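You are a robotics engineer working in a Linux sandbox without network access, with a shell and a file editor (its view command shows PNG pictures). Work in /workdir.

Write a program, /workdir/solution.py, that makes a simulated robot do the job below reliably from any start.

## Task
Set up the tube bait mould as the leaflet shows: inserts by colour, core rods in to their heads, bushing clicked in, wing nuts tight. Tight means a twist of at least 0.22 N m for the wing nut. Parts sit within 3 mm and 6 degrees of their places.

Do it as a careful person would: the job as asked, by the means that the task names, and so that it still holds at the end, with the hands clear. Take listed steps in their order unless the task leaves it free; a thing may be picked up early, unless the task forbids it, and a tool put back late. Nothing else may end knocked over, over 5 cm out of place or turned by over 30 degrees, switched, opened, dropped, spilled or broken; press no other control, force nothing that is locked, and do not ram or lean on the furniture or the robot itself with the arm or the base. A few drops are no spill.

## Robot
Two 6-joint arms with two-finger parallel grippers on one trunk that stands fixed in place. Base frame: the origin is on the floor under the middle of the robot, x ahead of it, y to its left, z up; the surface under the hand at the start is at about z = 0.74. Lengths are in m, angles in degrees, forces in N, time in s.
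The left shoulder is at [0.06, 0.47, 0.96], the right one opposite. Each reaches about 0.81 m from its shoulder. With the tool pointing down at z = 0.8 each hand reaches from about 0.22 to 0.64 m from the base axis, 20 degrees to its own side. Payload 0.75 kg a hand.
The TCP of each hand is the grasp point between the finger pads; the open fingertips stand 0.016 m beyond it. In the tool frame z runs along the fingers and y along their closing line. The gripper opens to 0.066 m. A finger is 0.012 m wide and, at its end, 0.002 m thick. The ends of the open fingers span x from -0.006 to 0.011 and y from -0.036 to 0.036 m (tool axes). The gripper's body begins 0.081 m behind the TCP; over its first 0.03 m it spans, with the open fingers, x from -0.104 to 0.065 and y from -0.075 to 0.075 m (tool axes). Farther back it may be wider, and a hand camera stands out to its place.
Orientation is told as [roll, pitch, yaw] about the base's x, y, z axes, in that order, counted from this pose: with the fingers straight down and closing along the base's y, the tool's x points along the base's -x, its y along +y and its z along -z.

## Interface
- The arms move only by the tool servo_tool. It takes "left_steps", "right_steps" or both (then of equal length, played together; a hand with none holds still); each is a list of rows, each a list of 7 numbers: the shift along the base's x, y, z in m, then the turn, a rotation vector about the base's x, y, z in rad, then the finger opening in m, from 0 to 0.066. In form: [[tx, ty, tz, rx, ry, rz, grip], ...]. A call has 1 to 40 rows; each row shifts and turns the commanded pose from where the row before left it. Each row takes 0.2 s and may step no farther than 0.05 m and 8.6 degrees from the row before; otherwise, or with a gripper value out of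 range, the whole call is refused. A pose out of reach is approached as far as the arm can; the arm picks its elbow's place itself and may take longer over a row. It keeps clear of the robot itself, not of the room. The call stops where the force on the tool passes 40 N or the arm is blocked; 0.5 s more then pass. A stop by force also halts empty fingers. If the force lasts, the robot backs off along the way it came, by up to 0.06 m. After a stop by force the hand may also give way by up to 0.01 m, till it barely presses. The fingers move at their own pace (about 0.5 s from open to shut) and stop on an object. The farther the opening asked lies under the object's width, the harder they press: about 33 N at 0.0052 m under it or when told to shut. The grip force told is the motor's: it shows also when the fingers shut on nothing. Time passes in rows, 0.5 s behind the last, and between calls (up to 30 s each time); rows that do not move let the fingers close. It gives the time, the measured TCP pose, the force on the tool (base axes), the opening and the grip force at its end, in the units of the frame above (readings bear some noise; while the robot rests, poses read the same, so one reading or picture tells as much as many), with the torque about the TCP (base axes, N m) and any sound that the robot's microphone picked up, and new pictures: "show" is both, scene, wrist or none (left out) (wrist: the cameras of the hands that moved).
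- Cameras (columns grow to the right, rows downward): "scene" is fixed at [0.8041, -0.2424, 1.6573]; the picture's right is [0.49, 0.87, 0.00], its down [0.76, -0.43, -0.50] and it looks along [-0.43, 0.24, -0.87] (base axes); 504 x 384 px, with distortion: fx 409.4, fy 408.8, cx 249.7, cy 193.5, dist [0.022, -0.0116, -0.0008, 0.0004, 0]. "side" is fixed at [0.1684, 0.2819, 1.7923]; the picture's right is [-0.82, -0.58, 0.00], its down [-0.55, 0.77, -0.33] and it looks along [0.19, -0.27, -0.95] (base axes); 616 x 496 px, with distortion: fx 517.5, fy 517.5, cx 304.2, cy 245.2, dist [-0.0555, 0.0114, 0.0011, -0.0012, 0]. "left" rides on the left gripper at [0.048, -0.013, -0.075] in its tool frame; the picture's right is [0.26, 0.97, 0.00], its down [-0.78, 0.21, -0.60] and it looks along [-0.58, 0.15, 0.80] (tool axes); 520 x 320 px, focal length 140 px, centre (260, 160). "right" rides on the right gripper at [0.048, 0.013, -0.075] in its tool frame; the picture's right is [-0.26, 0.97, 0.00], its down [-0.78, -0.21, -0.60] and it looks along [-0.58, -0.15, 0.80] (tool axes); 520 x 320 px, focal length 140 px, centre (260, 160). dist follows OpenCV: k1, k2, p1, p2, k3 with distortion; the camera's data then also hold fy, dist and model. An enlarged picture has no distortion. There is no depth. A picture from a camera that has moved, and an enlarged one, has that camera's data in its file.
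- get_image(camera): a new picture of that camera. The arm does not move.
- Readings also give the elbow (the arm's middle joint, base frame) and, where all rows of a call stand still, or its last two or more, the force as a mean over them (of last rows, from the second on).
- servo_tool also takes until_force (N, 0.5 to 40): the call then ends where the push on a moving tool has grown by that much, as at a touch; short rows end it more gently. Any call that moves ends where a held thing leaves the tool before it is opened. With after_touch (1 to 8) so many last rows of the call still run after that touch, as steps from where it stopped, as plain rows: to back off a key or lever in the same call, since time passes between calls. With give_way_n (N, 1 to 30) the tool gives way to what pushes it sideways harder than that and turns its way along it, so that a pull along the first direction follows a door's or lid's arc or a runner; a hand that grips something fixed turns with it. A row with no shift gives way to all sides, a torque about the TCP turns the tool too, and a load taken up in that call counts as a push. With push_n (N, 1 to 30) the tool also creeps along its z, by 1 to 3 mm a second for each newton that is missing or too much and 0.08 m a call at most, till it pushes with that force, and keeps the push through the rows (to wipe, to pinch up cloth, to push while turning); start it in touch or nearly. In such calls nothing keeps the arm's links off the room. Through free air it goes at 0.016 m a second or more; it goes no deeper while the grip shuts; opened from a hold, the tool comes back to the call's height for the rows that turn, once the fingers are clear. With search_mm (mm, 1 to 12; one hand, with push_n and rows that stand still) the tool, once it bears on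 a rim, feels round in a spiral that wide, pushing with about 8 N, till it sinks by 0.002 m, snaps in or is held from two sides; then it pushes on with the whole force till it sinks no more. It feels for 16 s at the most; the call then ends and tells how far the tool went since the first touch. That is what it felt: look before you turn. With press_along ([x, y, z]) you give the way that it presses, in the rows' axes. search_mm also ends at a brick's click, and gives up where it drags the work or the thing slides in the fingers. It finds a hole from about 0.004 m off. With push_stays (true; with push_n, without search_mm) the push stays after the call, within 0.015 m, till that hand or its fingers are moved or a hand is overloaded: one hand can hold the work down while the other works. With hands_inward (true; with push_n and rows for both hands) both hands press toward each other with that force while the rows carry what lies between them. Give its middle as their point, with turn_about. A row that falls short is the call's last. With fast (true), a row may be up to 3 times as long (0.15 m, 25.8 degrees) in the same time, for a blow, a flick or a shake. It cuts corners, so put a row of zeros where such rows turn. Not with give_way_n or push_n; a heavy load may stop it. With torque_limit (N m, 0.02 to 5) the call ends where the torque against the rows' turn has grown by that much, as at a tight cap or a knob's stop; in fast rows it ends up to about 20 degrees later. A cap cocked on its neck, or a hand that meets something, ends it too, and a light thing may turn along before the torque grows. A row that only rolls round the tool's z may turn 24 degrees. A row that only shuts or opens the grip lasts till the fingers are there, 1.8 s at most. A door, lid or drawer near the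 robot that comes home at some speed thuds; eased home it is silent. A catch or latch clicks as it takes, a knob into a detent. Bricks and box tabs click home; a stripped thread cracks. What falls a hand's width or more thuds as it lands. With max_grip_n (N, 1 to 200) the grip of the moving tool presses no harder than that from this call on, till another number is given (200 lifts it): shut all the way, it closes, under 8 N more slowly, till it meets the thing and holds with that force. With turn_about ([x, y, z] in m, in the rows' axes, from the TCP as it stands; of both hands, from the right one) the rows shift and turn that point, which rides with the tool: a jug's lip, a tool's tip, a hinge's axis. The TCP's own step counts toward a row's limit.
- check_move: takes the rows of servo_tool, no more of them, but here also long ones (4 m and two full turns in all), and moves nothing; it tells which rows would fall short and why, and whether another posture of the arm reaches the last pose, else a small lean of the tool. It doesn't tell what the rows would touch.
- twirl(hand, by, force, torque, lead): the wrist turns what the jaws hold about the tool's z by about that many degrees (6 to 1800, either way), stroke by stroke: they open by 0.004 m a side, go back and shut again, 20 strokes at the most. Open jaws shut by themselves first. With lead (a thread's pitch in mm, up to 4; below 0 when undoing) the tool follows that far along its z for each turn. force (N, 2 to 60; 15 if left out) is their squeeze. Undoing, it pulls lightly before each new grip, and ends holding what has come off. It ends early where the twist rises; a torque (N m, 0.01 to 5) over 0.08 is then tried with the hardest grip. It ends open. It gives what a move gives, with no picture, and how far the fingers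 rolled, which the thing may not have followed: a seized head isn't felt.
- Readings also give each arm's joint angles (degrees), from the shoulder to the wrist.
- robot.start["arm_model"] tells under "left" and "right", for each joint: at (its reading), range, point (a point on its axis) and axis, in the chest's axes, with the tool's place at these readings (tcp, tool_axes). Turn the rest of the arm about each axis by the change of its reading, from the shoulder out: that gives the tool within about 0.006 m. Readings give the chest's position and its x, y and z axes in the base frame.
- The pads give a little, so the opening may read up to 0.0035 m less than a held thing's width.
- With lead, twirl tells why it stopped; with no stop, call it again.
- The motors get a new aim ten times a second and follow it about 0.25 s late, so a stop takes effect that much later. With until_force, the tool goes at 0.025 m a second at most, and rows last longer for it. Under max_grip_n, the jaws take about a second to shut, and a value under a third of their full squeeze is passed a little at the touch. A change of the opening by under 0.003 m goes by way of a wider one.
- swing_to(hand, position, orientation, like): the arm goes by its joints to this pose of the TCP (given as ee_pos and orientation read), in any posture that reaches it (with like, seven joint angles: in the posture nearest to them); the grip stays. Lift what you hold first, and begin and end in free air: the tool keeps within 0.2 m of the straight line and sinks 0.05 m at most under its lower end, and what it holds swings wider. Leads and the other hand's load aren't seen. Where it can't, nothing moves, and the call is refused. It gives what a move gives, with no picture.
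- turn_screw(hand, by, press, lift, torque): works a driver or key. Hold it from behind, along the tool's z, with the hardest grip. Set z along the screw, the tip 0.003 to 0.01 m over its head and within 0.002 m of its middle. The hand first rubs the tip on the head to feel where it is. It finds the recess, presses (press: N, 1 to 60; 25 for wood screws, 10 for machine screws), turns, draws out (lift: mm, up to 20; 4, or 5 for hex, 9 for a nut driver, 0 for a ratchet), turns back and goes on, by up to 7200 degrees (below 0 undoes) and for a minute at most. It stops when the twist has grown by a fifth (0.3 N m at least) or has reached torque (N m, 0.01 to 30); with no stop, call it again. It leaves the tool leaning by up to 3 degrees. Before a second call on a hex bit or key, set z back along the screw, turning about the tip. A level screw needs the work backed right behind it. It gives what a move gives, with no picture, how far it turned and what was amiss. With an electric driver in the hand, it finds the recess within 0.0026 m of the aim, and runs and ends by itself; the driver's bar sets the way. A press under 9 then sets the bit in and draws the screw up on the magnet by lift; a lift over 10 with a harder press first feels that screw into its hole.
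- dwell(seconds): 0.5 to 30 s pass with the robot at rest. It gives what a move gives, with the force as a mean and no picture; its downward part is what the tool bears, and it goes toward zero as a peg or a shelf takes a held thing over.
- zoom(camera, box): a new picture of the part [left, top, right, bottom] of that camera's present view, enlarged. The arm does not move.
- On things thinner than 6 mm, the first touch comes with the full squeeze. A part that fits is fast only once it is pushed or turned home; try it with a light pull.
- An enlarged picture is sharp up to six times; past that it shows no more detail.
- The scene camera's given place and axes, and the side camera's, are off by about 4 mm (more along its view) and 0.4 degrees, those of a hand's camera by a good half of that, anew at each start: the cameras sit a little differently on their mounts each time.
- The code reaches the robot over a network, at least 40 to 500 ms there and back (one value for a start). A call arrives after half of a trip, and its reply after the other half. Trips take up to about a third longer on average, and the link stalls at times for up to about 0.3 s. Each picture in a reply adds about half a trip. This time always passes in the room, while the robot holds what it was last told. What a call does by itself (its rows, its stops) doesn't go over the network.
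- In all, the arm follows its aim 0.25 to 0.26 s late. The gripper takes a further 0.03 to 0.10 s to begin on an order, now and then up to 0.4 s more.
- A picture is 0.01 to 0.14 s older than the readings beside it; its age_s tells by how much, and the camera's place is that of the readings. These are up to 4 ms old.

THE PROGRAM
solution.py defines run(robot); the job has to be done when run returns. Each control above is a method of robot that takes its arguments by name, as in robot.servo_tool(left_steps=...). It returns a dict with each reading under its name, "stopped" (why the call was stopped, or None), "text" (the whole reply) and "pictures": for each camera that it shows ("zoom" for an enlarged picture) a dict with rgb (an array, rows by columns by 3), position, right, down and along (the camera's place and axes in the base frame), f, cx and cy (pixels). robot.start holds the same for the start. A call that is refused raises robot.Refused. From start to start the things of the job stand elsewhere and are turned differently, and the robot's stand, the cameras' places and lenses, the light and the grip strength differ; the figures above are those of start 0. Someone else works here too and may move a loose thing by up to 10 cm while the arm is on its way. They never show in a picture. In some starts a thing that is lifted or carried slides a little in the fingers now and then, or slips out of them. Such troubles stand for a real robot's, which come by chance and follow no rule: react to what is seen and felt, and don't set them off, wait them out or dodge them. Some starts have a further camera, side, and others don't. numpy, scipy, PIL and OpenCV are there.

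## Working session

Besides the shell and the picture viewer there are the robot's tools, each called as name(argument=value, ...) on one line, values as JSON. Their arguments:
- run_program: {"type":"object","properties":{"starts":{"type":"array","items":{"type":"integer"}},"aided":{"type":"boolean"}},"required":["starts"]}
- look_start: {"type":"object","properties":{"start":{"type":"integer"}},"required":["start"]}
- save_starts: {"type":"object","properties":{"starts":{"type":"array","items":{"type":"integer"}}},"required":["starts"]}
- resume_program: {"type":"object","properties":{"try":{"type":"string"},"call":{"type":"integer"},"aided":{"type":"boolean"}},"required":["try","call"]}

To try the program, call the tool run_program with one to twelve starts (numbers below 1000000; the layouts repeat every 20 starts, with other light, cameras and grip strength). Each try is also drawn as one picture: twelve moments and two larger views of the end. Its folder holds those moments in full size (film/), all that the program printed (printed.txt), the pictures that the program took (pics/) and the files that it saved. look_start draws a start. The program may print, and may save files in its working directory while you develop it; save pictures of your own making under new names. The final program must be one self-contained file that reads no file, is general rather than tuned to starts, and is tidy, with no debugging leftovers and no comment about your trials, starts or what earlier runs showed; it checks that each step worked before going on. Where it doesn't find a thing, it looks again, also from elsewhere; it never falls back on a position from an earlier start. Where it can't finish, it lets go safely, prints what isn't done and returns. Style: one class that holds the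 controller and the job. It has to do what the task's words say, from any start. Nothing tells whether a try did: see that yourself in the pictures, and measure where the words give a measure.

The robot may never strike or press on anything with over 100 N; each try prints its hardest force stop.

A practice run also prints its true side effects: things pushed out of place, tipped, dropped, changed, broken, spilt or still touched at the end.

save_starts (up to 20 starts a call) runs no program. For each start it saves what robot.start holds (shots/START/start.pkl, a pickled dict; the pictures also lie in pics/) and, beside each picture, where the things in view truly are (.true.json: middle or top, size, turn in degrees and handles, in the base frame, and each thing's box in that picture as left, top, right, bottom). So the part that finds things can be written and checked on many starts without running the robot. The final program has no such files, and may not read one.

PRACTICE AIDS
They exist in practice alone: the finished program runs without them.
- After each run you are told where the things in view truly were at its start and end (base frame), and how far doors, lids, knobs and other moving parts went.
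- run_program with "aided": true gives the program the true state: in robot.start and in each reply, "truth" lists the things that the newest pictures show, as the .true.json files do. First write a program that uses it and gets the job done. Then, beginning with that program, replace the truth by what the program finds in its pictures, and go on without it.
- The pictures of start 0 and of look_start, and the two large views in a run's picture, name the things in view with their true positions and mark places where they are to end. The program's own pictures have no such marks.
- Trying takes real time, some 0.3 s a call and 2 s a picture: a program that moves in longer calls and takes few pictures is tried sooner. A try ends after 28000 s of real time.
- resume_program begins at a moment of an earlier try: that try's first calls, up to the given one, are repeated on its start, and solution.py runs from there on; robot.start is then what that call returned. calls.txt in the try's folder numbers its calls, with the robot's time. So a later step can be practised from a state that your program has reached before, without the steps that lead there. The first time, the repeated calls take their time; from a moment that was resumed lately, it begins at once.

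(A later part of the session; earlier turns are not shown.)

```bash
cd /workdir; cat src/20_image.py src/30_arm.py
```

```text
# ---------------------------------------------------------------- edges in pictures

def make_shot(picture, cast=0.0):
    """A picture with its camera. Its tint is the colour as two numbers, free of brightness and the camera's cast."""
    axes = Rotation.from_matrix(np.array([picture[k] for k in ("right", "down", "along")]).T).as_matrix()
    rgb = np.ascontiguousarray(picture["rgb"])
    image = cv2.GaussianBlur(rgb.astype(np.float32), (0, 0), 0.7) + 30
    tint = np.log(image) @ np.float32([[0.82, 0], [-0.41, 0.71], [-0.41, -0.71]]) - np.float32(cast)
    return Record(rgb=rgb, image=image, tint=tint, size=np.array(rgb.shape[1::-1]), covers=[], maps={},
                  f=picture["f"], centre=np.array([picture["cx"], picture["cy"]]),
                  pose=frame(picture["position"], axes))


def pixels(shot, points):
    local = carry(inverse(shot.pose), points)
    return local[..., :2] / np.maximum(local[..., 2:], 1e-3) * shot.f + shot.centre


def sample(image, uv):
    grid = (uv - 0.5).astype(np.float32).reshape(len(uv), -1, 2)
    values = cv2.remap(image, grid, None, cv2.INTER_LINEAR, borderMode=cv2.BORDER_REPLICATE)
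    return values.reshape(*uv.shape[:-1], -1)


def in_view(shot, points):
    """Which points are inside the picture and not behind one of the shot's covers."""
    uv, eye = pixels(shot, points), shot.pose[:3, 3]
    seen = (uv > 3).all(1) & (uv < shot.size - 3).all(1) & ((points - eye) @ shot.pose[:3, 2] > 0.02)
    for model, pose, margin in shot.covers:
        way, middle = points - eye, carry(pose, model.middle) - eye
        along = np.clip(way @ middle / (way * way).sum(1), 0, 1)
        near = seen & (np.linalg.norm(middle - along[:, None] * way, axis=1) < model.radius + margin)
        if near.any():
            back = inverse(pose)
            seen[near] = ~hidden(model, carry(back, points[near]), carry(back, eye), margin)
    return seen


def visible_edges(shot, model, pose, covered=True):
    """The model's edge samples that the shot should show, in the model's frame."""
    edges = seen_edges(model, carry(inverse(pose), shot.pose[:3, 3]))
    return edges[in_view(shot, carry(pose, edges[:, :3]))] if covered else edges


def project_edges(shot, edges, poses):
    """Camera-frame points, pixels and picture normals of edge samples, for one or many poses."""
    relative = inverse(shot.pose) @ poses
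    axes = relative[..., :3, :3].swapaxes(-1, -2)
    points, directions = edges[..., :3] @ axes + relative[..., None, :3, 3], edges[..., 3:] @ axes
    depth = np.maximum(points[..., 2:], 1e-3)
    along = unit(directions[..., :2] - points[..., :2] * directions[..., 2:] / depth)
    return points, points[..., :2] / depth * shot.f + shot.centre, along[..., ::-1] * (-1, 1)


def tints(shot, points):
    return sample(shot.tint, pixels(shot, points))


def edge_candidates(shot, uv, normals, reach):
    """Offsets along each normal at which the picture has an edge, and how distinct each is (0 to 1)."""
    steps, sideways = np.arange(-reach - 2, reach + 3.0), normals[:, ::-1] * (1, -1)
    grid = (uv[:, None, None] + steps[None, :, None, None] * normals[:, None, None]
            + np.array([-1.5, 0, 1.5])[None, None, :, None] * sideways[:, None, None])
    profile = sample(shot.image, grid).mean(2)
    slope = np.linalg.norm(profile[:, 2:] - profile[:, :-2], axis=2) / 2
    before, here, after = slope[:, :-2], slope[:, 1:-1], slope[:, 2:]
    contrast = np.where((here >= before) & (here > after), here, 0) / profile[:, 2:-2].mean(2)
    fraction = np.clip(0.5 * (before - after) / np.minimum(before - 2 * here + after, -1e-9), -0.5, 0.5)
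    rows, best = np.arange(len(uv))[:, None], np.argsort(-contrast, 1)[:, :4]
    contrast = contrast[rows, best] ** 2
    return steps[2:-2][best] + fraction[rows, best], contrast / (contrast + 0.04 ** 2)


def edge_maps(shot, step):
    """For eight directions and every step pixels, how near an edge of that direction is (0 to 255)."""
    if not shot.maps:
        logarithm = np.log(shot.image)
        gx, gy = (cv2.Sobel(logarithm, -1, *order, scale=1 / 8) for order in ((1, 0), (0, 1)))
        xx, yy, xy = (gx * gx).sum(2), (gy * gy).sum(2), (gx * gy).sum(2)
        strength, direction = (xx + yy) / (xx + yy + 0.05 ** 2), 0.5 * np.arctan2(2 * xy, xx - yy)
        shot.maps[0] = [(255 * strength * np.exp(-8 * np.sin(direction - k * np.pi / 8) ** 2)).astype(np.uint8)
                        for k in range(8)]
    if step not in shot.maps:
        disc = cv2.getStructuringElement(cv2.MORPH_ELLIPSE, (2 * step + 1,) * 2)
        maps = np.array([cv2.GaussianBlur(cv2.dilate(layer, disc), (0, 0), step * 0.7)[step // 2::step, step // 2::step]
                         for layer in shot.maps[0]])
        shot.maps[step] = np.maximum(maps - 0.5 * np.roll(maps, 4, 0), 0).astype(np.uint8)
    return shot.maps[step]


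def template(model, direction):
    """A fixed number of the edge samples that show from about this direction."""
    if direction not in model.templates:
        edges = seen_edges(model, model.middle + 0.2 * unit(np.array(direction)))
        count = 64 if model.radius < 0.06 else 160
        model.templates[direction] = edges[np.linspace(0, len(edges) - 1, count).astype(int)]
    return model.templates[direction]


def sweep(shots, model, poses, offsets, slack):
    """How well the model's edges lie on those of the shots, for each pose and each shift of it (0 to 1)."""
    centre, scores = carry(poses[0], model.middle), np.zeros((len(poses), len(offsets)), np.float32)
    for shot in shots:
        eyes = unit((inverse(poses) @ shot.pose[:, 3])[:, :3] - model.middle)
        edges = np.array([template(model, tuple(eye)) for eye in np.round(eyes * 5).astype(int).tolist()])
        _, uv, normals = project_edges(shot, edges, poses)
        layer = np.round(np.arctan2(normals[..., 1], normals[..., 0]) / np.pi * 8).astype(int) % 8
        step = max(1, round(slack * shot.f / norm(centre - shot.pose[:3, 3])))
        shifts = np.round((pixels(shot, centre + offsets) - pixels(shot, centre)) / step).clip(-90, 90).astype(int)
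        low, size = shifts.min(0), np.ptp(shifts, axis=0) + 1
        maps = np.pad(edge_maps(shot, step), ((0, 0), (size[1],) * 2, (size[0],) * 2))
        windows = sliding_window_view(maps, size[::-1], (1, 2))
        u, v = np.moveaxis(np.clip(uv // step + low + size, 0, np.array(windows.shape[2:0:-1]) - 1).astype(int), -1, 0)
        for k in range(0, len(poses), 50):
            sums = windows[layer[k:k + 50], v[k:k + 50], u[k:k + 50]].sum(1, dtype=np.uint16)
            scores[k:k + 50] += sums[:, shifts[:, 1] - low[1], shifts[:, 0] - low[0]] / (255 * edges.shape[1])
    return scores / len(shots)


def guesses(shots, model, poses, offsets, slack, count, apart=0.0, least=None):
    """The best few poses of a sweep: differently turned, or at least so far apart."""
    scores, best = sweep(shots, model, poses, offsets, slack), []
    least = 0.8 * scores.max() if least is None else least
    for _ in range(count):
        pose, offset = np.unravel_index(scores.argmax(), scores.shape)
        if scores[pose, offset] <= least:
            break
        best.append(shifted(poses[pose], offsets[offset]))
        if apart:
            scores[:, np.linalg.norm(offsets - offsets[offset], axis=1) < apart] = 0
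        else:
            scores[(poses[:, :3, :3] * poses[pose, :3, :3]).sum((1, 2)) > 1 + 2 * np.cos(20 * DEG)] = 0
    return best


def fit(shots, model, prior, covariance, start=None, centre=None, coarse=4.0, fine=0.7):
    """Fits the model's pose to the edges in the shots, held to a prior pose with that covariance of its twist.

    Edges are sought first coarse and at last fine pixels away. The score is the share of them that was found.
    """
    centre = prior[:3, 3] if centre is None else centre
    stiffness = np.linalg.inv(covariance + 1e-12 * np.eye(6))
    twist = np.zeros(6)
    if start is not None:
        twist[3:] = turn_vector(start[:3, :3] @ prior[:3, :3].T)
        twist[:3] = start[:3, 3] - twisted(prior, twist, centre)[:3, 3]
    result = Record(pose=prior, twist=np.zeros(6), score=0.0, count=0, information=np.zeros((6, 6)))
    edges = None
    widths = [*np.geomspace(max(coarse, fine), fine, int(3 * np.log(max(coarse / fine, 1))) + 2), fine]
    for stage, width in enumerate(widths):
        pose, rows = twisted(prior, twist, centre), []
        if stage % 3 == 0:
            edges = [visible_edges(shot, model, pose) for shot in shots]
        for shot, seen in zip(shots, edges):
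            if len(seen):
                points, uv, normals = project_edges(shot, seen, pose)
                pull = np.c_[normals, -(normals * points[:, :2]).sum(1) / points[:, 2]] * shot.f / points[:, 2:]
                pull = pull @ shot.pose[:3, :3].T
                lever = np.cross(carry(pose, seen[:, :3]) - centre - twist[:3], pull)
                noise = np.hypot(0.9, 0.35 * MM * shot.f / points[:, 2])
                candidates = edge_candidates(shot, uv, normals, int(2.5 * width + 2))
                rows.append((np.hstack([pull, lever]), noise, *candidates))
        if sum(len(row[0]) for row in rows) < 12:
            return result
        jacobian, noise, offsets, weights = (np.concatenate(column) for column in zip(*rows))
        step = np.zeros(6)
        for _ in range(4):
            share = weights * np.exp(-0.5 * ((offsets - (jacobian @ step)[:, None]) / width) ** 2)
            share /= share.sum(1)[:, None] + 0.15
            weight = 1 / (noise ** 2 + width ** 2)
            information = jacobian.T @ (jacobian * (share.sum(1) * weight)[:, None])
            step = np.linalg.solve(information + stiffness,
                                   jacobian.T @ ((share * offsets).sum(1) * weight) - stiffness @ twist)
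        twist = np.r_[twist[:3] + step[:3], turn_vector(turn(step[3:]) @ turn(twist[3:]))]
    return Record(pose=twisted(prior, twist, centre), twist=twist, score=float(share.sum() / max(len(share), 45)),
                  count=len(share), information=information)


def scale_of(shot, pose):
    """Pixels for each metre at that pose."""
    return shot.f / norm(pose[:3, 3] - shot.pose[:3, 3])


def unless_beaten(expected, others):
    """The expected fit, unless another one is clearly better."""
    return max([expected] + [found for found in others if found.score > expected.score + 0.1],
               key=lambda found: found.score)


def match(shot, model, prior, covariance, centre=None):
    """A fit that also starts from the best places of a sweep, if the covariance lets the model be far off."""
    middle = carry(prior, model.middle)
    across, yaw = (3 * np.sqrt(v) for v in (max(covariance[0, 0], covariance[1, 1]), covariance[5, 5]))
    slack = max(0.8 * MM, (across + min(yaw, 0.3) * model.radius) / 14)
    coarse = max(4.0, 1.2 * slack * scale_of(shot, prior))
    best = fit([shot], model, prior, covariance, prior, centre, coarse)
    if across * scale_of(shot, prior) > 10:
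        steps, turns = (np.arange(-int(n), int(n) + 1) for n in (across / slack, yaw * model.radius / slack / 1.5))
        poses = np.array([twisted(prior, np.r_[0, 0, 0, k * 1.5 * slack / model.radius * Z], middle) for k in turns])
        starts = guesses([shot], model, poses, lattice(steps, steps, [0]) * slack, slack, 2, 3 * slack)
        best = unless_beaten(best, [fit([shot], model, prior, covariance, start, centre, coarse) for start in starts])
    return best


def agree(shots, model, prior, covariance):
    """A fit to several shots that may disagree a little; each shot scores it after a small fit of its own."""
    scale = scale_of(shots[0], prior)
    found = fit(shots, model, prior, covariance, centre=carry(prior, model.middle),
                coarse=min(14.0, (1.5 * MM + 0.03 * model.radius) * scale), fine=max(1.0, 0.4 * MM * scale))
    singles = [fit([shot], model, found.pose, doubt(0.6, 0.6, 0.6, 0.6)) for shot in shots]
    found.score = float(np.mean([single.score for single in singles]))
    return found


def tint_of(shot, model, pose):
    """The colour of a small part."""
    points = model.middle + 0.75 * (seen_edges(model, carry(inverse(pose), shot.pose[:3, 3]))[:, :3] - model.middle)
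    return np.median(tints(shot, carry(pose, points)), 0)


def openness(shot, model, pose):
    """The share of a band round a small part's outline that shows mat, or one plain colour."""
    outline = pixels(shot, carry(pose, model.corners))[:, None] + 4 * MM * scale_of(shot, pose) * spins(12)[:, :2, 0]
    outline = cv2.convexHull(outline.reshape(-1, 2).astype(np.int32))
    band = shot.tint[cv2.polylines(np.zeros(shot.size[::-1], np.uint8), [outline], True, 1, 3) > 0]
    if not len(band):
        return 0.0
    return np.mean(np.linalg.norm(band[:, None] - [MAT_TINT, np.median(band, 0)], axis=2).min(1) < 0.1)


# ---------------------------------------------------------------- arms

JOINT_AXES = (2, 1, 1, 2, 1, 2)
JOINT_LIMITS = {"left": np.array([[-110, -70, 23, -150, 13, -168], [4, 66, 165, 150, 120, 168]]) * DEG,
                "right": np.array([[-4, -70, 23, -150, 13, -168], [110, 66, 165, 150, 120, 168]]) * DEG}
SHOULDER_STRENGTH = 15.0
DEAD_BAND = np.array([0.12, 0.82, 0.35, 0.15, 0.2, 0.15]) * DEG
TREMOR = np.array([0.08, 0.14, 0.15, 0.17, 0.2, 0.2]) * DEG


def read_tool(reply, hand):
    axes = Rotation.from_euler("xyz", reply[f"{hand}_orientation"], degrees=True).as_matrix()
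    return frame(reply[f"{hand}_ee_pos"], axes @ TOOL_DOWN)


def make_arm(start, hand):
    """An arm as a chain that stands upright when all its joints are at zero."""
    model = start["arm_model"][hand]
    points, axes = np.array(model["point"]), np.array(model["axis"])
    shoulder, elbow, wrist = points[[1, 3, 5]]
    upper = turn(-axes[0] * model["at"][0] * DEG) @ turn(-axes[1] * model["at"][1] * DEG) @ (elbow - shoulder)
    links = np.array([0 * Z, upper * (1, 0, 1), norm(wrist - elbow) * Z, 0 * Z, 0 * Z, norm(model["tcp"] - wrist) * Z])
    view = make_shot(start["pictures"][hand])
    arm = Record(name=hand, shoulder=shoulder + start["chest position"], links=links, view=view,
                 camera=inverse(read_tool(start, hand)) @ view.pose, grip=FULL_OPEN, width=FULL_OPEN, load=None,
                 slot=slice(15 * HANDS.index(hand), 15 * HANDS.index(hand) + 15), direction=np.zeros(6),
                 weight=0.0, fix=frame(), astray=True, parked=False, cast=np.zeros(2))
    arm.q = solve(arm, read_tool(start, hand))
    arm.aim = arm.q
    arm.lead = np.c_[np.zeros(6), DEAD_BAND, np.array([0, -1.6, -1.2, 0, 0, 0]) * DEG, np.full(6, -0.3 * DEG)]
    arm.lead_doubt = np.array([spread(0.3 * DEG, 0.3 * band, DEG, 0.3 * DEG) for band in DEAD_BAND])
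    return arm


def forward(arm, q):
    """The tool's pose, and each joint's place and axis, for one or many sets of joint angles."""
    axes, place, places, directions = np.eye(3), np.broadcast_to(arm.shoulder, q[..., :3].shape), [], []
    for k, axis in enumerate(JOINT_AXES):
        axes = axes @ about(axis, q[..., k])
        places.append(place)
        directions.append(axes[..., axis])
        place = place + axes @ arm.links[k]
    return frame(place, axes), np.stack(places, -2), np.stack(directions, -2)


def solve(arm, poses):
    """Joint angles with the elbow up; out of reach the elbow comes out straight."""
    x, y, z = np.moveaxis(poses[..., :3, 3] - arm.links[5, 2] * poses[..., :3, 2] - arm.shoulder, -1, 0)
    upper, fore, crank = norm(arm.links[1]), norm(arm.links[2]), np.arctan2(arm.links[1, 0], arm.links[1, 2])
    bend = np.arccos(np.clip((x * x + y * y + z * z - upper ** 2 - fore ** 2) / (2 * upper * fore), -1, 1))
    slope = np.arctan2(np.hypot(x, y), z) - np.arctan2(fore * np.sin(bend), upper + fore * np.cos(bend))
    waist = np.arctan2(y, x)
    rest = about(1, -slope - bend) @ about(2, -waist) @ poses[..., :3, :3]
    return np.stack([waist, slope - crank, bend + crank, np.arctan2(rest[..., 1, 2], rest[..., 0, 2]),
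                     np.arccos(np.clip(rest[..., 2, 2], -1, 1)), np.arctan2(rest[..., 2, 1], -rest[..., 2, 0])], -1)


def strain(arm, q):
    """How awkward postures are: it grows near the joints' limits and is infinite past them.

    The waist is kept from turning outwards, where a wall may stand.
    """
    low, high = JOINT_LIMITS[arm.name]
    room = np.minimum(q - low, high - q) / (np.array([6, 10, 35, 70, 25, 25]) * DEG)
    return np.where((room < 0).any(-1), np.inf, np.clip(1 - room, 0, 1) ** 2 @ (1, 1, 2.5, 1, 1, 1))


def overloaded(arm, q):
    """Whether the shoulder, bearing elbow, wrist and tool, can only hold or lower in these postures."""
    tool, places, _ = forward(arm, q)
    points = np.stack([places[..., 2, :], places[..., 5, :], tool[..., :3, 3]], -2)
    levers = np.linalg.norm((points - arm.shoulder)[..., :2], axis=-1)
    return levers @ (10.8, 11.6, 4.7 + arm.weight) > SHOULDER_STRENGTH


def within_strength(arm, before, q):
    """The next posture; where the shoulder cannot lift, the tool keeps farther out instead."""
    if q[1] >= before[1] or not overloaded(arm, before):
        return q
    options = solve(arm, shifted(forward(arm, q)[0], np.outer(np.arange(0, 0.15, 2 * MM), about(2, q[0])[:, 0])))
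    return np.array([np.interp(before[1], options[:, 1], angles) for angles in options.T])


def lead_terms(arm, q, direction):
    """What the motors' aim must lead each joint by: a constant, its friction, the arm's weight and the load's."""
    tool, places, axes = forward(arm, q)
    weight = (tool[:3, 3] + places[5]) / 2
    return np.c_[np.ones(6), direction, np.cross(axes, weight - places) @ -Z,
                 np.cross(axes, tool[:3, 3] - places) @ -Z * arm.weight]


def learn_lead(arm, moved):
    """A Kalman step for each joint that has just slid freely, or that stuck although it should have."""
    terms = lead_terms(arm, arm.q, arm.direction)
    surprise = arm.aim - arm.q - (arm.lead * terms).sum(1)
    telling = (np.abs(arm.direction) == 1) & ((moved * arm.direction > 0.1 * DEG) | (surprise * arm.direction > 0))
    arm.lead_doubt[:, 0, 0] += (0.25 * TREMOR) ** 2 + (0.003 * np.minimum(np.abs(moved).max(), 1)) ** 2
    shared = np.einsum("jab,jb->ja", arm.lead_doubt, terms)
    gain = shared * (telling / ((shared * terms).sum(1) + TREMOR ** 2))[:, None]
    arm.lead += gain * surprise[:, None]
    arm.lead_doubt -= gain[:, :, None] * shared[:, None]


def above(pose, height):
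    """A tool pose raised square to the fingers' closing line, so that they clear what lies between them."""
    return shifted(pose, height * unit(Z - pose[:3, 1] * pose[2, 1]))


def blend(start, end, step=0.012, turn_step=4 * DEG):
    """Poses along the straight way from one pose to another, slowing towards the end."""
    twist = difference(end, start)
    count = int(1.5 * max(norm(twist[:3]) / step, norm(twist[3:]) / turn_step)) + 1
    return np.array([twisted(start, twist * share) for share in np.sin(np.arange(1, count + 1) / count * np.pi / 2)])
```

```bash
cd /workdir; cat src/40_motion.py src/50_seeing.py
```

```text
class MouldSetter:
    """The controller of both arms, and the job."""

    def __init__(self, robot):
        self.robot, self.reply, self.sounds = robot, robot.start, ""
        self.arms = [make_arm(robot.start, hand) for hand in HANDS]
        self.errors, self.doubt = np.zeros(34), np.zeros((34, 34))
        self.fingers = [finger_shape(side) for side in (-1, 1)]
        self.hand, self.rough_hand = hand_points(4 * MM), hand_points(12 * MM)
        self.kinds = part_kinds()
        self.steps = leaflet(self.kinds)
        self.mould = self.landmark = Record(kind=self.kinds["mould"], pose=None, local=frame())
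        self.things = []
        self.mat_level, self.mat = TABLE_LEVEL + MAT_HEIGHT * MM, None
        self.bare = np.zeros(GROUND.shape[:2], np.uint8)
        self.sighted, self.mishaps, self.mould_misses = [], 0, 0
        self.random = np.random.default_rng(0)

    # ------------------------------------------------------------ where the hands truly are

    def tool(self, arm, q=None):
        errors = self.errors[arm.slot]
        return arm.fix @ shifted(forward(arm, (arm.q if q is None else q) + errors[:6])[0], errors[12:])

    def joints(self, arm, poses):
        errors = self.errors[arm.slot]
        return solve(arm, shifted(inverse(arm.fix) @ poses, -errors[12:])) - errors[:6]

    def mount(self, arm):
        return twisted(arm.camera, self.errors[arm.slot][6:12])

    def forget(self, arm):
        """Starts the estimate of an arm's errors anew: joint offsets, the camera's mount, the shoulder's place."""
        self.errors[arm.slot] = self.doubt[arm.slot] = self.doubt[:, arm.slot] = 0
        self.doubt[arm.slot, arm.slot] = spread(*[DEG] * 3, *[3 * DEG] * 3, *[2.5 * MM] * 3, *[0.25 * DEG] * 3,
                                                *[3 * MM] * 3)
        arm.fix = frame()

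    # ------------------------------------------------------------ moving

    def listen(self, reply):
        self.sounds += "".join(row for row in reply["text"].splitlines() if row.startswith("heard"))
        return reply

    def take(self, reply):
        self.reply = self.listen(reply)
        for arm in self.arms:
            arm.q, arm.width = solve(arm, read_tool(reply, arm.name)), reply[f"{arm.name}_width"]
            if arm.load:
                arm.load.pose = self.tool(arm) @ arm.load.held

    def drive(self, arm, path, free=True, **options):
        """Follows joint angles row by row, with the aim leading by friction and sag. Gives why it stopped."""
        start = before = arm.q
        aims = [arm.aim]
        for wish in path:
            q = within_strength(arm, before, wish) if free else wish
            urge = np.r_[q[0], wish[1], q[2:]] - before
            arm.direction = np.clip(arm.direction + urge / (0.04 * DEG), -1, 1)
            aims.append(q + (arm.lead * lead_terms(arm, q, arm.direction)).sum(1))
            before = q
        poses = forward(arm, np.array(aims))[0]
        rows = []
        for last, pose in zip(poses, poses[1:]):
            step = difference(pose, last)
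            count = int(max(norm(step[:3]) / 0.049, norm(step[3:]) / (8.5 * DEG))) + 1
            rows += [[*map(float, step / count), float(arm.grip)]] * count
        arm.aim, arm.parked = aims[-1], False
        for first in range(0, len(rows), 40):
            self.take(self.robot.servo_tool(**{f"{arm.name}_steps": rows[first:first + 40]}, **options))
            if self.reply["stopped"] or "out of reach" in self.reply["text"]:
                self.relax(arm)
                arm.astray = True
                return self.reply["stopped"] or "out of reach"
        if free and not arm.astray:
            learn_lead(arm, arm.q - start)
        return None

    def relax(self, arm):
        """Notes the aim at which each joint is in the middle of its friction."""
        arm.direction = np.zeros(6)
        arm.aim = arm.q + (arm.lead * lead_terms(arm, arm.q, arm.direction)).sum(1)

    def renew_aim(self, arm):
        """In free air: gives the commanded pose a known value again, as is needed after a stop."""
        self.relax(arm)
        pose = forward(arm, arm.aim)[0]
        angles = Rotation.from_matrix(pose[:3, :3] @ TOOL_DOWN).as_euler("xyz", degrees=True)
        self.take(self.robot.swing_to(hand=arm.name, position=pose[:3, 3].tolist(), orientation=angles.tolist()))
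        arm.astray = False

    def follow(self, arm, poses, free=True):
        """Drives through tool poses; a stop or a lost part is an error."""
        stopped = self.drive(arm, self.joints(arm, poses), free)
        if arm.load and arm.width < 2 * MM:
            raise RuntimeError(f"the {self.lose(arm).kind.name} left the fingers")
        if stopped:
            raise RuntimeError(f"the {arm.name} arm stopped: {stopped}")

    def glide(self, arm, pose, step=0.012, free=True):
        self.follow(arm, blend(self.tool(arm), pose, step), free)

    def settle(self, arm, pose, tolerance, tries=3):
        """Glides to a pose, and again while the soft joints leave the tool off it. Gives what is left."""
        for _ in range(tries):
            self.glide(arm, pose, 0.008)
            miss = difference(pose, self.tool(arm))[:3]
            if norm(miss * (1, 1, 0.4)) < tolerance:
                break
        return miss

    def set_grip(self, arm, width):
        """Moves the fingers while the arm stays put."""
        before = arm.aim
        self.relax(arm)
        step = difference(forward(arm, arm.aim)[0], forward(arm, before)[0])
        rows = [[*map(float, step / 2), arm.grip]] * 2 + [[0.0] * 6 + [float(np.clip(width, 0, FULL_OPEN))]]
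        arm.grip = rows[-1][-1]
        self.take(self.robot.servo_tool(**{f"{arm.name}_steps": rows}))

    def unload(self, arm):
        thing, arm.load, arm.weight = arm.load, None, 0.0
        thing.sure = False
        return thing

    def lose(self, arm):
        """Notes that the load has fallen to whatever lies below."""
        thing = self.unload(arm)
        middle = middle_of(thing)
        ground = self.mould.pose[2, 3] if self.near_mould(middle) else self.mat_level
        thing.pose = shifted(thing.pose, min(0, ground + 0.008 - middle[2]) * Z)
        return thing

    def withdraw(self, arm, height=0.035):
        self.glide(arm, above(self.tool(arm), height), 0.01, free=False)

    def travel(self, arm, pose, opening=None):
        """Goes to a pose by the joints, raised wherever the hand or its load would come near something."""
        for other in self.arms:
            if other is not arm and not other.parked:
                self.park(other)
        if opening is not None:
            arm.grip = float(opening)
        self.fly(arm, pose)

    def park(self, arm):
        self.fly(arm, frame((0.3, arm.shoulder[1], 1.0), tool_axes(0)))
        arm.parked = True

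    def headroom(self, arm, poses=None):
        """The height of the hand and its load above all that stands near them, now or at some tool poses."""
        relief = self.relief(0.02, arm.load, lowest=self.mat_level + 0.03)
        return self.gaps(self.tool(arm)[None] if poses is None else poses, max(arm.width, arm.grip), [relief],
                         self.hand_and_load(arm))[0]

    def fly(self, arm, pose):
        arm.fix = frame()
        if arm.astray:
            lift = 0.01 - self.headroom(arm)[0]
            if lift > 0.003:
                self.glide(arm, shifted(self.tool(arm), min(lift, 0.08) * Z), free=False)
            self.renew_aim(arm)
        start, change = self.tool(arm), self.joints(arm, pose) - arm.q
        marks = self.tool(arm, arm.q + np.linspace(0, 1, 11)[:, None] * change)
        length = np.abs([difference(b, a) for a, b in zip(marks, marks[1:])]).sum(0)
        count = int(1.5 * max(norm(length[:3]) / 0.04, norm(length[3:]) / (8 * DEG))) + 3
        way = self.tool(arm, arm.q + (1 - np.cos(np.linspace(0, np.pi, count)))[:, None] / 2 * change)
        needed = way[:, 2, 3] + 0.01 - self.headroom(arm, way)
        way[:, 2, 3] = np.maximum(way[:, 2, 3], np.minimum(maximum_filter1d(needed, 5), way[:, 2, 3] + 0.1))
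        self.follow(arm, np.vstack([blend(start, way[0], 0.02), way[1:-1], blend(way[-1], pose, 0.015)]))

    # ------------------------------------------------------------ looking

    def finger_covers(self, tool, width):
        return [(model, tool @ frame(side * width / 2 * Y), 0.7 * MM) for side, model in zip((-1, 1), self.fingers)]

    def outlook(self, arm, poses, points, width):
        """For each tool pose, which of the points the hand's camera would see past the fingers and the load."""
        arm.view.pose, arm.view.covers = arm.camera, self.finger_covers(frame(), width)
        arm.view.covers += [(arm.load.kind.shape, arm.load.held, 2 * MM)] if arm.load else []
        local = (points - poses[:, None, :3, 3]) @ poses[:, :3, :3]
        return in_view(arm.view, local.reshape(-1, 3)).reshape(len(poses), len(points))

    def blindness(self, arm, poses, width):
        """What it costs at each tool pose that the camera sees too little of the mould."""
        marks = carry(self.mould.pose, self.landmark.kind.shape.edges[::11, :3])
        for thing in self.things:
            if thing.local is not None and not thing.kind.large:
                marks = marks[~inside(thing.kind.shape, carry(inverse(thing.pose), marks), 3 * MM)]
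        return 12 * (1 - self.outlook(arm, poses, marks, width).mean(1) / 0.3).clip(0) ** 2

    def covers(self, arm, tool, width, subject):
        """All that may hide the subject from the camera at a tool pose."""
        covers = self.finger_covers(tool, width)
        for thing in self.things:
            if thing is not subject and thing is arm.load:
                covers.append((thing.kind.shape, tool @ thing.held, 2 * MM))
            elif thing is not subject:
                covers.append((thing.kind.shape, thing.pose, (-0.5 if thing.kind.large else 0.3) * MM))
        return covers

    def landmark_in_sight(self, arm, tool, width):
        """How much of the mould would show from a tool pose; 1 is plenty."""
        arm.view.pose, arm.view.covers = tool @ arm.camera, self.covers(arm, tool, width, self.landmark)
        return min(1.0, len(visible_edges(arm.view, self.landmark.kind.shape, self.mould.pose)) / 120)

    def aim_shot(self, arm, shot, subject=None):
        """Gives a shot the camera's true pose and its covers."""
        tool = self.tool(arm)
        shot.pose, shot.covers = tool @ self.mount(arm), self.covers(arm, tool, arm.width, subject)
        if arm.load:
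            arm.load.pose = tool @ arm.load.held
        return shot

    def look(self, arm, points, margin, subject=None):
        """An enlarged picture of these points from the hand's camera."""
        view = self.aim_shot(arm, arm.view)
        size, rim = view.size, margin * view.f / norm(np.mean(points, 0) - view.pose[:3, 3])
        uv = np.clip(pixels(view, points), 0, size)
        half = size / 2 * np.clip(((np.ptp(uv, axis=0) + 2 * rim) / size).max(), 1 / 6, 1)
        middle = np.clip((uv.min(0) + uv.max(0)) / 2, half, size - half)
        box = [int(round(v)) for v in (*(middle - half), *(middle + half))]
        shot = make_shot(self.listen(self.robot.zoom(camera=arm.name, box=box))["pictures"]["zoom"], arm.cast)
        arm.q = solve(arm, shot.pose @ inverse(arm.camera))
        return self.aim_shot(arm, shot, subject)

    def look_at(self, arm, thing, margin):
        return self.look(arm, carry(thing.pose, thing.kind.shape.corners), margin, thing)

    def viewpoints(self, arm, point, distances):
        """Tool poses from which the camera sees a point past the fingers, its lines of sight, and their costs."""
        yaw, lean, distance = lattice(np.arange(0, 360, 15) * DEG, np.arange(-35, 46, 10) * DEG, distances).T
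        axes = tool_axes(yaw, lean)
        sights = axes @ unit(Z - 0.15 * X)
        poses = frame(point - distance[:, None] * sights - axes @ arm.camera[:3, 3], axes)
        costs = strain(arm, self.joints(arm, poses)) + 25 * (distance - min(distances))
        relief = self.relief(0.02, lowest=self.mat_level + 0.025)
        costs[self.gaps(poses, arm.width, [relief], self.rough_hand)[0] < 0.005] = np.inf
        return poses, sights, costs

    def visit(self, arm, thing, slant, unlike):
        """Brings the camera to see a thing at about that slant from upright, and not along the given sights.

        Gives the line of sight, or None if there is no place to look from.
        """
        distances = 0.11 + thing.kind.shape.radius + np.array([0, 0.02, 0.05, 0.1])
        poses, sights, costs = self.viewpoints(arm, middle_of(thing), distances)
        costs += ((np.arccos(-sights[:, 2]) - slant) / (15 * DEG)) ** 2
        costs += 0.4 * np.linalg.norm(self.joints(arm, poses) - arm.q, axis=1)
        for sight in unlike:
            costs += np.clip(40 - np.arccos(np.clip(sights @ sight, -1, 1)) / DEG, 0, None) ** 2 / 50
        for k in np.argsort(costs)[:40]:
            arm.view.pose, arm.view.covers = poses[k] @ arm.camera, self.covers(arm, poses[k], arm.width, thing)[2:]
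            costs[k] -= 4 * in_view(arm.view, carry(thing.pose, thing.kind.points)).mean()
        if np.isinf(costs.min()):
            return None
        self.travel(arm, poses[costs.argmin()])
        return sights[costs.argmin()]

    def nearest_arm(self, point):
        return min(self.arms, key=lambda arm: norm(point - arm.shoulder) + 0.1 * arm.parked + bool(arm.load))

    # ------------------------------------------------------------ calibrating on the mould

    def see_mould(self, arm, centre):
        """Fits the mould in a picture and corrects the arm's errors by it (a Kalman step).

        What the errors do not explain is kept as a fix for this posture. Gives the shot, or None if it failed.
        """
        former, arm.fix = arm.fix, frame()
        mould, subject, model = self.mould, self.landmark, self.landmark.kind.shape
        shot = self.look(arm, carry(mould.pose, model.corners), 0.004 + 2 * np.sqrt(self.doubt[30, 30]), subject)
        _, places, axes = forward(arm, arm.q + self.errors[arm.slot][:6])
        tool = self.tool(arm)[:3, :3].T
        effects = np.zeros((34, 6))
        effects[arm.slot] = -np.block([[np.cross(axes, centre - places), axes], [tool, 0 * tool],
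                                       [np.cross(tool, centre - shot.pose[:3, 3]), tool], [np.eye(3), 0 * tool]])
        effects[30:] = np.vstack([np.eye(6)[:3], np.r_[np.cross(Z, centre - mould.pose[:3, 3]), Z]])
        for slid in (0.15, 4):
            prior = self.doubt + spread(*[0] * 30, slid * MM, slid * MM, 0, slid * 0.4 * DEG)
            covariance = effects.T @ prior @ effects
            covariance += 0.01 * np.diag(np.diag(covariance)) + doubt(0.5, 0.5, 0.2, 0.2)
            found, stiffness = match(shot, model, mould.pose, covariance, centre), np.linalg.inv(covariance)
            if found.score > 0.45 and found.count > 40 and found.twist @ stiffness @ found.twist < 40:
                break
        else:
            arm.fix = former
            return None
        seen = inverse(shot.pose) @ found.pose
        gain = prior @ effects @ stiffness
        change = gain @ found.twist
        self.errors += change
        self.doubt = prior - gain @ (covariance - np.linalg.inv(stiffness + found.information)) @ gain.T
        self.place_mould(twisted(mould.pose, np.r_[change[30:33], 0, 0, change[33]]))
        arm.fix = mould.pose @ inverse(self.aim_shot(arm, shot).pose @ seen)
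        shot.surprise = norm(found.twist[:3]) + 0.05 * norm(found.twist[3:])
        return self.aim_shot(arm, shot, subject)

    def place_mould(self, pose):
        self.mat_level = pose[2, 3] - MOULD_HEIGHT * MM
        for thing in self.things:
            if thing.local is not None:
                thing.pose = pose @ thing.local

    def find_mould(self):
        """Seeks the mould, or its lid once that is on, and takes its place as a first estimate."""
        best = None
        for sighting in self.scan([self.landmark.kind], np.array([0.45, 0, 0])):
            if best is None or sighting.score > best.score:
                best = sighting
            if best.score > 0.75:
                break
        if best is None or best.score < 0.55:
            raise RuntimeError("the mould was not found")
        self.things = self.things or [self.mould]
        place = np.r_[best.pose[:2, 3], self.mat_level + MOULD_HEIGHT * MM]
        self.place_mould(frame(place, about(2, heading(best.pose[:3, 0]))))
        self.doubt[30:] = self.doubt[:, 30:] = 0
        self.doubt[30:, 30:] = spread(15 * MM, 15 * MM, 2 * MM, 4 * DEG)

    def calibrate(self, arm):
        """Looks at the mould from unlike postures until a picture holds no surprise."""
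        self.forget(arm)
        postures, agreed = [], 0
        for count in range(10):
            centre = self.mould.pose[:3, 3]
            poses, _, costs = self.viewpoints(arm, centre, (0.16, 0.19) if postures else (0.24, 0.28))
            angles = self.joints(arm, poses)
            costs[poses[:, 0, 3] > centre[0] + 0.03] = np.inf
            if postures:
                costs -= 2 * np.min([np.linalg.norm(angles - q, axis=1) for q in postures], 0)
            else:
                costs += 2 * np.abs(poses[:, 0, 1]) + 0.3 * np.abs(angles[:, 5]) + self.random.random(len(costs)) / 2
            self.travel(arm, poses[cheapest(costs, "no place to see the mould from")])
            postures.append(arm.q)
            shot = self.see_mould(arm, centre)
            if shot:
                self.note_colours(arm, shot)
                agreed += 1
                if agreed >= 5 and shot.surprise < 2.5 * MM:
                    return True
            elif count + 1 - agreed > agreed:
                break
        return False

    def note_colours(self, arm, shot):
        """Reads the camera's colour cast off the mat, and the dots that tell which insert goes where."""
        round_about = carry(self.mould.pose, np.vstack([ring((0, y, -MOULD_HEIGHT), 80, 8) for y in (-50, 50)])[:, :3])
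        shot.covers.append((self.mould.kind.shape, self.mould.pose, -0.3 * MM))
        if not arm.cast.any():
            arm.cast = np.median(tints(shot, round_about[in_view(shot, round_about)]), 0) - MAT_TINT
            shot.tint -= arm.cast
        for step in self.steps:
            if step.kind.name == "insert" and self.mat is None:
                y = step.seat[1, 3] / MM
                dots = np.vstack([ring((POCKET_X, y, -POCKET_DEPTH), 4), ring((-50, y, -17), 1.5, 1, Y, Z)])
                dots = carry(self.mould.pose, dots[:, :3])
                dots = dots[in_view(shot, dots)]
                step.tints += list(tints(shot, dots)) if len(dots) else []
```

```bash
cd /workdir; cat src/55_finding.py src/60_planning.py
```

```text
    # ------------------------------------------------------------ finding things

    def scan(self, kinds, near, reach=1.0, least=0.45):
        """Looks over the table cell by cell, beginning near a point, and yields what may be of these kinds."""
        shift = self.random.uniform(-0.01, 0.01)
        cells = lattice(np.arange(0.27, 0.7, CELL) + shift, np.arange(-0.48, 0.55, CELL) + shift, [self.mat_level])
        cells = cells[np.linalg.norm((cells - near)[:, :2], axis=1) < reach]
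        small = [kind for kind in kinds if not kind.large]
        while len(cells):
            first = np.linalg.norm(cells - near, axis=1).argmin()
            arm, seen = self.overlook(cells, first, CELL * (1.4 if small else 2.6))
            found = []
            for kind in [kind for kind in kinds if kind.large]:
                wide = self.look(arm, cells[seen], 0.12)
                rough = [thing for cell in cells[seen] for thing in self.sightings(wide, kind, cell, least - 0.15)]
                for thing in best_apart(rough, 0.05)[:2]:
                    found += self.sightings(self.look_at(arm, thing, 0.02), kind, middle_of(thing), 0.2, 0.03)
            for cell in cells[seen] if small else ():
                tile = self.look(arm, cell + CELL * CORNERS, 0.03)
                found += [thing for kind in small for thing in self.sightings(tile, kind, cell, least)]
                if self.mat is None:
                    self.note_ground(tile, cell)
            cells = cells[~seen]
            yield from best_apart(found, 0.012)

    def overlook(self, cells, first, side):
        """Brings a camera to see a square round one cell, and round as many others as it can. Gives arm and cells."""
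        distances = np.linalg.norm(cells - cells[first], axis=1)
        point, near = cells[distances < 2.5 * CELL].mean(0), distances < 5 * CELL
        arm = self.nearest_arm(point)
        poses, _, costs = self.viewpoints(arm, point, self.random.uniform(0.26, 0.28) + np.array([0, 0.06]))
        poses, costs = poses[np.isfinite(costs)], costs[np.isfinite(costs)]
        seen = unit((poses @ arm.camera)[:, None, :3, 3] - cells)[..., 2] * near > np.cos(36 * DEG)
        for corner in side * CORNERS:
            seen[:, near] &= self.outlook(arm, poses, cells[near] + corner, arm.width)
        costs += 0.5 * np.linalg.norm(self.joints(arm, poses) - arm.q, axis=1) - seen @ (1 + 6 * (distances == 0))
        best = cheapest(costs, "no place to look from")
        self.travel(arm, poses[best])
        return arm, seen[best] | (distances == 0)

    def sightings(self, shot, kind, point, least, side=1.2 * CELL):
        """The things most like that kind in a square of the table, or on the mould if that stands there."""
        shot.covers = shot.covers[:2]
        steps = np.arange(-side / 2, side / 2 + kind.slack, kind.slack)
        levels, found = [self.mat_level], []
        if self.mat is not None and self.near_mould(point):
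            levels.append(self.mould.pose[2, 3] + LID_HEIGHT * MM * (self.landmark is not self.mould))
        count, apart = (1, 0) if kind.large else (6, 0.02)
        for rank, level in lattice(range(len(kind.rests)), levels):
            for pose in guesses([shot], kind.shape, shifted(kind.rests[int(rank)], np.r_[point[:2], level]),
                                lattice(steps, steps, [0]), kind.slack, count, apart, least):
                fitted = fit([shot], kind.shape, pose, doubt(6, 6, 3 if kind.large else 1, 6),
                             coarse=1.5 * kind.slack * scale_of(shot, pose), fine=1.0)
                if fitted.score > least:
                    tint = tint_of(shot, kind.shape, fitted.pose)
                    score = fitted.score - 0.03 * (rank > 0) - 0.12 * (kind.grey != (norm(tint) < 0.2))
                    score -= 0 if kind.large else 0.2 * (1 - openness(shot, kind.shape, fitted.pose))
                    found.append(Record(kind=kind, pose=fitted.pose, score=score, tint=tint, local=None, sure=False))
        return found

    def note_ground(self, shot, cell):
        """Marks where a cell of the table shows bare mat."""
        near = np.abs(GROUND - cell[:2]).max(2) < CELL / 2 + 2 * MM
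        points = np.c_[GROUND[near], np.full(near.sum(), self.mat_level)]
        alike = np.linalg.norm(tints(shot, points) - MAT_TINT, axis=1) < 0.1
        self.bare[near] = np.where(in_view(shot, points), alike, self.bare[near])

    def near_mould(self, point, margin=0.04):
        return (np.abs(carry(inverse(self.mould.pose), point)[:2]) - margin < (0.05, 0.1)).all()

    def examine(self, thing):
        """Fixes a thing's pose from two close views, in whatever way it lies. Tells whether it is there."""
        kind, model, shots, sights = thing.kind, thing.kind.shape, [], []
        arm = self.nearest_arm(middle_of(thing))
        for slant in (25 * DEG, 40 * DEG):
            sights.append(self.visit(arm, thing, slant, sights))
            if sights[-1] is None:
                return False
            if self.near_mould(middle_of(thing)):
                self.see_mould(arm, middle_of(thing))
            shots.append(self.look_at(arm, thing, 0.022))
        best = agree(shots, model, thing.pose, doubt(3, 4, 4, 6))
        best.score *= not self.is_taken(thing, best.pose)
        for poses, slack, reach, enough in ((thing.pose[None], 1.0, 16, 0.8), (np.vstack(kind.rests), 1.2, 20, 0.72),
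                                            (kind.tumbles, 1.6, 8, 0.66)):
            if best.score < enough:
                axes, steps = poses[:, :3, :3], np.arange(-reach, reach + 1) * slack * kind.slack
                for pose in guesses(shots, model, frame(middle_of(thing) - axes @ model.middle, axes),
                                    lattice(steps, steps, steps[np.abs(steps) < 0.02]), slack * kind.slack, 8):
                    found = agree(shots, model, pose, doubt(3, 3, 8, 8))
                    if found.score > best.score + 0.02 and not self.is_taken(thing, found.pose):
                        best = found
        thing.score, thing.sure = best.score, best.score > kind.proof
        if thing.sure:
            thing.pose, thing.tint = best.pose, np.mean([tint_of(shot, model, best.pose) for shot in shots], 0)
        return thing.sure

    def is_taken(self, thing, pose):
        """Whether the room that a thing would need at that pose is filled by the table, the leaflet or a thing."""
        points = carry(pose, thing.kind.core)
        taken = points[:, 2] < self.mat_level - (MAT_HEIGHT + 3) * MM
        taken |= points[:, 0] > self.mat[:, 0].max() + 0.045
        for other in self.things:
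            if other is not thing:
                taken |= inside(other.kind.shape, carry(inverse(other.pose), points), 3 * MM * (not other.kind.large))
        for step in self.steps:
            if step.kind is thing.kind and not step.done:
                taken &= ~inside(step.kind.shape, carry(inverse(self.mould.pose @ step.seat), points), 2 * MM)
        return taken.mean() > 0.3

    def suits(self, thing, step):
        """Whether a thing is of the step's kind and, if the mould shows a colour for it, of that colour."""
        if thing.kind is not step.kind or not step.tints:
            return thing.kind is step.kind
        dots = [other for other in self.steps if other.tints]
        nearest = min(dots, key=lambda other: angle(np.median(other.tints, 0), thing.tint))
        return nearest is step and norm(thing.tint) > 0.4 * norm(np.median(step.tints, 0))

    def find(self, step, near=None):
        """Gives the step its part: one sighted before, one near the place where it was lost, or any on the table."""
        kinds, middle = [step.kind], self.mould.pose[:3, 3]
        for thing in self.sighted:
            if thing.score > 0.74 and self.may_serve(thing, step):
                if self.adopt(thing, step):
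                    return
                near = middle_of(thing) if near is None else near
        for source in (() if near is None else self.scan(kinds, near, 0.17), self.sighted,
                       self.scan(kinds, middle, least=0.4), self.scan(kinds, middle, least=0.3)):
            doubtful = []
            for thing in source:
                if thing.score > 0.5 and self.may_serve(thing, step):
                    doubtful.append(thing)
                    if thing.score > 0.74 and self.adopt(doubtful.pop(), step):
                        return
            if any(self.adopt(thing, step) for thing in best_apart(doubtful, 0.025)[:9]):
                return
        raise LookupError(f"no {step.kind.name} was found")

    def may_serve(self, thing, step):
        return (self.suits(thing, step) and all(thing is not other for other in self.things)
                and not self.is_taken(thing, thing.pose))

    def adopt(self, thing, step):
        if self.examine(thing) and self.suits(thing, step):
            step.thing = thing
            self.things.append(thing)
            return True
        thing.score *= thing.sure
        return False

    def take_stock(self):
        """Maps the mat and finds every part, the larger first, so that no piece of one is taken for a small one."""
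        kinds = sorted({step.kind.name: step.kind for step in self.steps}.values(), key=lambda kind: -kind.shape.radius)
        if self.mat is None:
            self.sighted = best_apart(list(self.scan(kinds, np.array([0.45, -0.5, 0]))), 0.012)
            _, labels, sizes, _ = cv2.connectedComponentsWithStats(self.bare, connectivity=4)
            self.bare = (labels == 1 + sizes[1:, cv2.CC_STAT_AREA].argmax()).astype(np.uint8)
            self.mat = cv2.boxPoints(cv2.minAreaRect(GROUND[self.bare > 0].astype(np.float32))).astype(float)
        for kind in kinds:
            steps = [step for step in self.steps if step.kind is kind]
            for step in steps:
                if not step.thing:
                    self.find(step)
            if not steps[0].tints:
                things = sorted((step.thing for step in steps), key=lambda thing: thing.pose[1, 3])
                for step, thing in zip(sorted(steps, key=lambda step: (self.mould.pose @ step.seat)[1, 3]), things):
                    step.thing = thing
        self.sighted = []

    # ------------------------------------------------------------ room for the hands

    def relief(self, margin, without=None, lowest=0.0, clutter=False):
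        """A map of heights, a cell for each mm, with everything on the table grown sideways by the margin.

        With clutter, whatever is not bare mat counts as an obstacle too, except round the thing that is left out.
        """
        heights = np.full((900, 1800), max(lowest, self.mat_level - MAT_HEIGHT * MM), np.float32)
        bodies = [lattice((-0.1, 0.19), (-1, 1), [0.835])]
        if self.mat is not None:
            bodies.append(np.c_[self.mat, np.full(4, self.mat_level)])
            bodies += [lattice((self.mat[:, 0].max() + 0.04 + rise / 3, 1), (-1, 1), [self.mat_level + rise + 0.04])
                       for rise in np.arange(0, 0.25, 0.04)]
        if clutter:
            sides = ConvexHull(self.mat).equations
            points = GROUND[(self.bare == 0) & (GROUND @ sides[:, :2].T + sides[:, 2] < -0.008).all(2)]
            points = points[np.linalg.norm(points - middle_of(without)[:2], axis=1) > without.kind.shape.radius + 0.02]
            bodies += list(np.c_[points, np.full(len(points), self.mat_level + 0.022)][:, None])
        bodies += [carry(thing.pose, body) for thing in self.things if thing is not without
                   for body in thing.kind.shape.bodies]
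        for body in sorted(bodies, key=lambda body: body[:, 2].max()):
            top = float(body[:, 2].max())
            if top > lowest:
                outline = cv2.convexHull(np.round((body[:, 1::-1] + (0.9, 0)) / MM * 8).astype(np.int32))
                cv2.fillConvexPoly(heights, outline, top, shift=3)
                cv2.polylines(heights, [outline], True, top, max(1, round(2 * margin / MM)), shift=3)
        return heights

    def reliefs(self, thing):
        return [self.relief(margin * MM, thing, clutter=margin > 2) for margin in (1, 4, 9)]

    def hand_and_load(self, arm):
        if not arm.load:
            return self.hand
        points = carry(arm.load.held, arm.load.kind.points)
        return np.vstack([self.hand, np.c_[points, np.zeros(len(points))]])

    def gaps(self, poses, openings, reliefs, points):
        """For each map and each tool pose, the height of the hand's lowest point above the map."""
        half = np.broadcast_to(openings, len(poses))[:, None, None] / 2
        matrices = np.concatenate([poses[:, :3, :3], half * poses[:, :3, 1:2], poses[:, :3, 3:]], 2).astype(np.float32)
        columns = np.c_[points, np.ones(len(points))].T.astype(np.float32)
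        gaps = np.zeros((len(reliefs), len(poses)))
        for k in range(0, len(poses), 400):
            x, y, z = (matrices[k:k + 400] @ columns).swapaxes(0, 1)
            cells = (x / MM + 0.5).clip(0, 899).astype(int) * 1800 + (y / MM + 900.5).clip(0, 1799).astype(int)
            gaps[:, k:k + 400] = [(z - relief.take(cells)).min(1) for relief in reliefs]
        return gaps

    # ------------------------------------------------------------ choosing grips

    def efforts(self, poses, openings, reliefs, hand, at_mould=False):
        """For each arm, what tool poses cost in lean, a poor view, awkward joints and lack of room."""
        layout, openings = poses.shape[:-2], np.broadcast_to(openings, poses.shape[:-2]).ravel()
        poses = poses.reshape(-1, 4, 4)
        lean, tilt = np.arccos(-poses[:, 2, 2].clip(-1, 1)), np.arcsin(np.abs(poses[:, 2, 1]).clip(0, 1))
        slant = np.arccos((poses[:, 2, :3] @ (0.5, 0, -0.866)).clip(-1, 1))
        costs = (lean / (35 * DEG)) ** 2 + (tilt / (12 * DEG)) ** 2 + (slant / DEG - 55).clip(0) ** 2 / 300
        costs = np.array([costs, costs])
        costs[:, (lean > 62 * DEG) | (tilt > 55 * DEG * np.cos(lean) ** 4 + 10 * DEG)] = np.inf
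        for arm, row in zip(self.arms, costs):
            for rise in (0, 0.05):
                able = np.isfinite(row)
                row[able] += strain(arm, self.joints(arm, shifted(poses[able], rise * Z)))
        able = np.isfinite(costs).any(0)
        close, near, wide = self.gaps(poses[able], openings[able], reliefs, hand) / MM
        crowding = 0.3 * (3 - close).clip(0) ** 2 + 1.5 * (near < 0) + 0.7 * (wide < 0)
        costs[:, able] += np.where(close < -1.5, np.inf, crowding)
        for arm, row in zip(self.arms, costs) if at_mould else ():
            able = np.isfinite(row)
            row[able] += self.blindness(arm, shifted(poses[able], 0.025 * Z), 0.012)
        return (costs + min(self.mishaps, 3) * self.random.random(costs.shape)).reshape(2, *layout)

    def free_room(self):
        """How far each point of the ground is from anything but bare mat."""
        heights = self.relief(0.006, next((arm.load for arm in self.arms if arm.load), None))
        rows, columns = np.moveaxis(np.round((GROUND + (0, 0.9)) / MM).astype(int), -1, 0)
        free = self.bare & (heights[rows, columns] < self.mat_level + MM)
        return cv2.distanceTransform(free, cv2.DIST_L2, 5) * norm(GROUND[0, 1] - GROUND[0, 0])

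    def layings(self, kind):
        """Poses in which a part can be laid on bare mat within reach of both arms, and what each costs."""
        spare = self.free_room() - kind.shape.radius
        reach = np.max([np.linalg.norm(GROUND - arm.shoulder[:2], axis=2) for arm in self.arms], 0)
        costs = 10 * (reach - 0.56).clip(0) + 40 * (0.025 - spare).clip(0) + 0.5 * reach
        costs[spare <= 0.004] = np.inf
        poses, prices = [], []
        for _ in range(7):
            spot = np.unravel_index(costs.argmin(), costs.shape)
            for rank, rests in enumerate(kind.rests if np.isfinite(costs[spot]) else ()):
                rests = shifted(rests[::max(1, len(rests) // 12)], np.r_[GROUND[spot], self.mat_level])
                poses += list(rests)
                prices += [3 + 2 * (rank > 0) + 40 * max(0, 0.025 - spare[spot])] * len(rests)
            costs[np.linalg.norm(GROUND - GROUND[spot], axis=2) < 0.05] = np.inf
        return np.reshape(poses, (-1, 4, 4)), np.array(prices)

    def plan(self, step):
        """Finds the cheapest way to the seat, which may lay the part down to take it anew, and gives its next move.

        A move is an arm, the part's pose (None for the seat), the symmetry to use, and for a pick the grip.
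        """
        thing, kind = step.thing, step.kind
        holder = next((k for k, arm in enumerate(self.arms) if arm.load), None)
        holds, widths, costs = kind.grips.poses, kind.grips.widths, kind.grips.costs
        if holder is not None:
            holds, widths, costs = np.r_[holds, [inverse(thing.held)]], np.r_[widths, thing.width], np.r_[costs, np.inf]
        reliefs = self.reliefs(thing)

        def table(pose, turns, play, hand, at_mould=False):
            return self.efforts((pose @ turns)[:, None] @ holds, widths + play, reliefs, hand, at_mould)

        seating = np.max([table(self.mould.pose @ step.seat @ stop, kind.fits, 4 * MM, self.hand,
                                stop is kind.course[0] and not kind.large) for stop in kind.course], 0)
        places, prices = self.layings(kind)
        laying = np.zeros((2, len(places), len(holds)))
        for k, place in enumerate(places):
            laying[:, k] = table(place, kind.symmetries, FINGER_PLAY, self.rough_hand).min(1)
        onward = seating.min(1)
        for _ in range(3):
            detours = laying + (prices + (laying + (costs + onward)[:, None]).min((0, 2)))[:, None]
            onward = np.minimum(onward, detours.min(1, initial=np.inf))
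        if holder is None:
            picking = table(levelled(kind, thing.pose), kind.symmetries, FINGER_PLAY, self.hand)
            side, turned, grip = cheapest(picking + (costs + onward)[:, None], f"no way to take the {kind.name}")
            return Record(arm=self.arms[side], hold=kind.symmetries[turned] @ holds[grip], width=widths[grip])
        direct = seating[holder, :, -1] + 100 * (thing.tries >= 2 and len(places) > 0)
        if direct.min() <= detours[holder, :, -1].min(initial=np.inf):
            turned = cheapest(direct, "the seat is out of reach")
            return Record(arm=self.arms[holder], place=None, turned=kind.fits[turned])
        place = places[detours[holder, :, -1].argmin()]
        turned = table(place, kind.symmetries, FINGER_PLAY, self.rough_hand)[holder, :, -1].argmin()
        return Record(arm=self.arms[holder], place=place @ kind.symmetries[turned])
```

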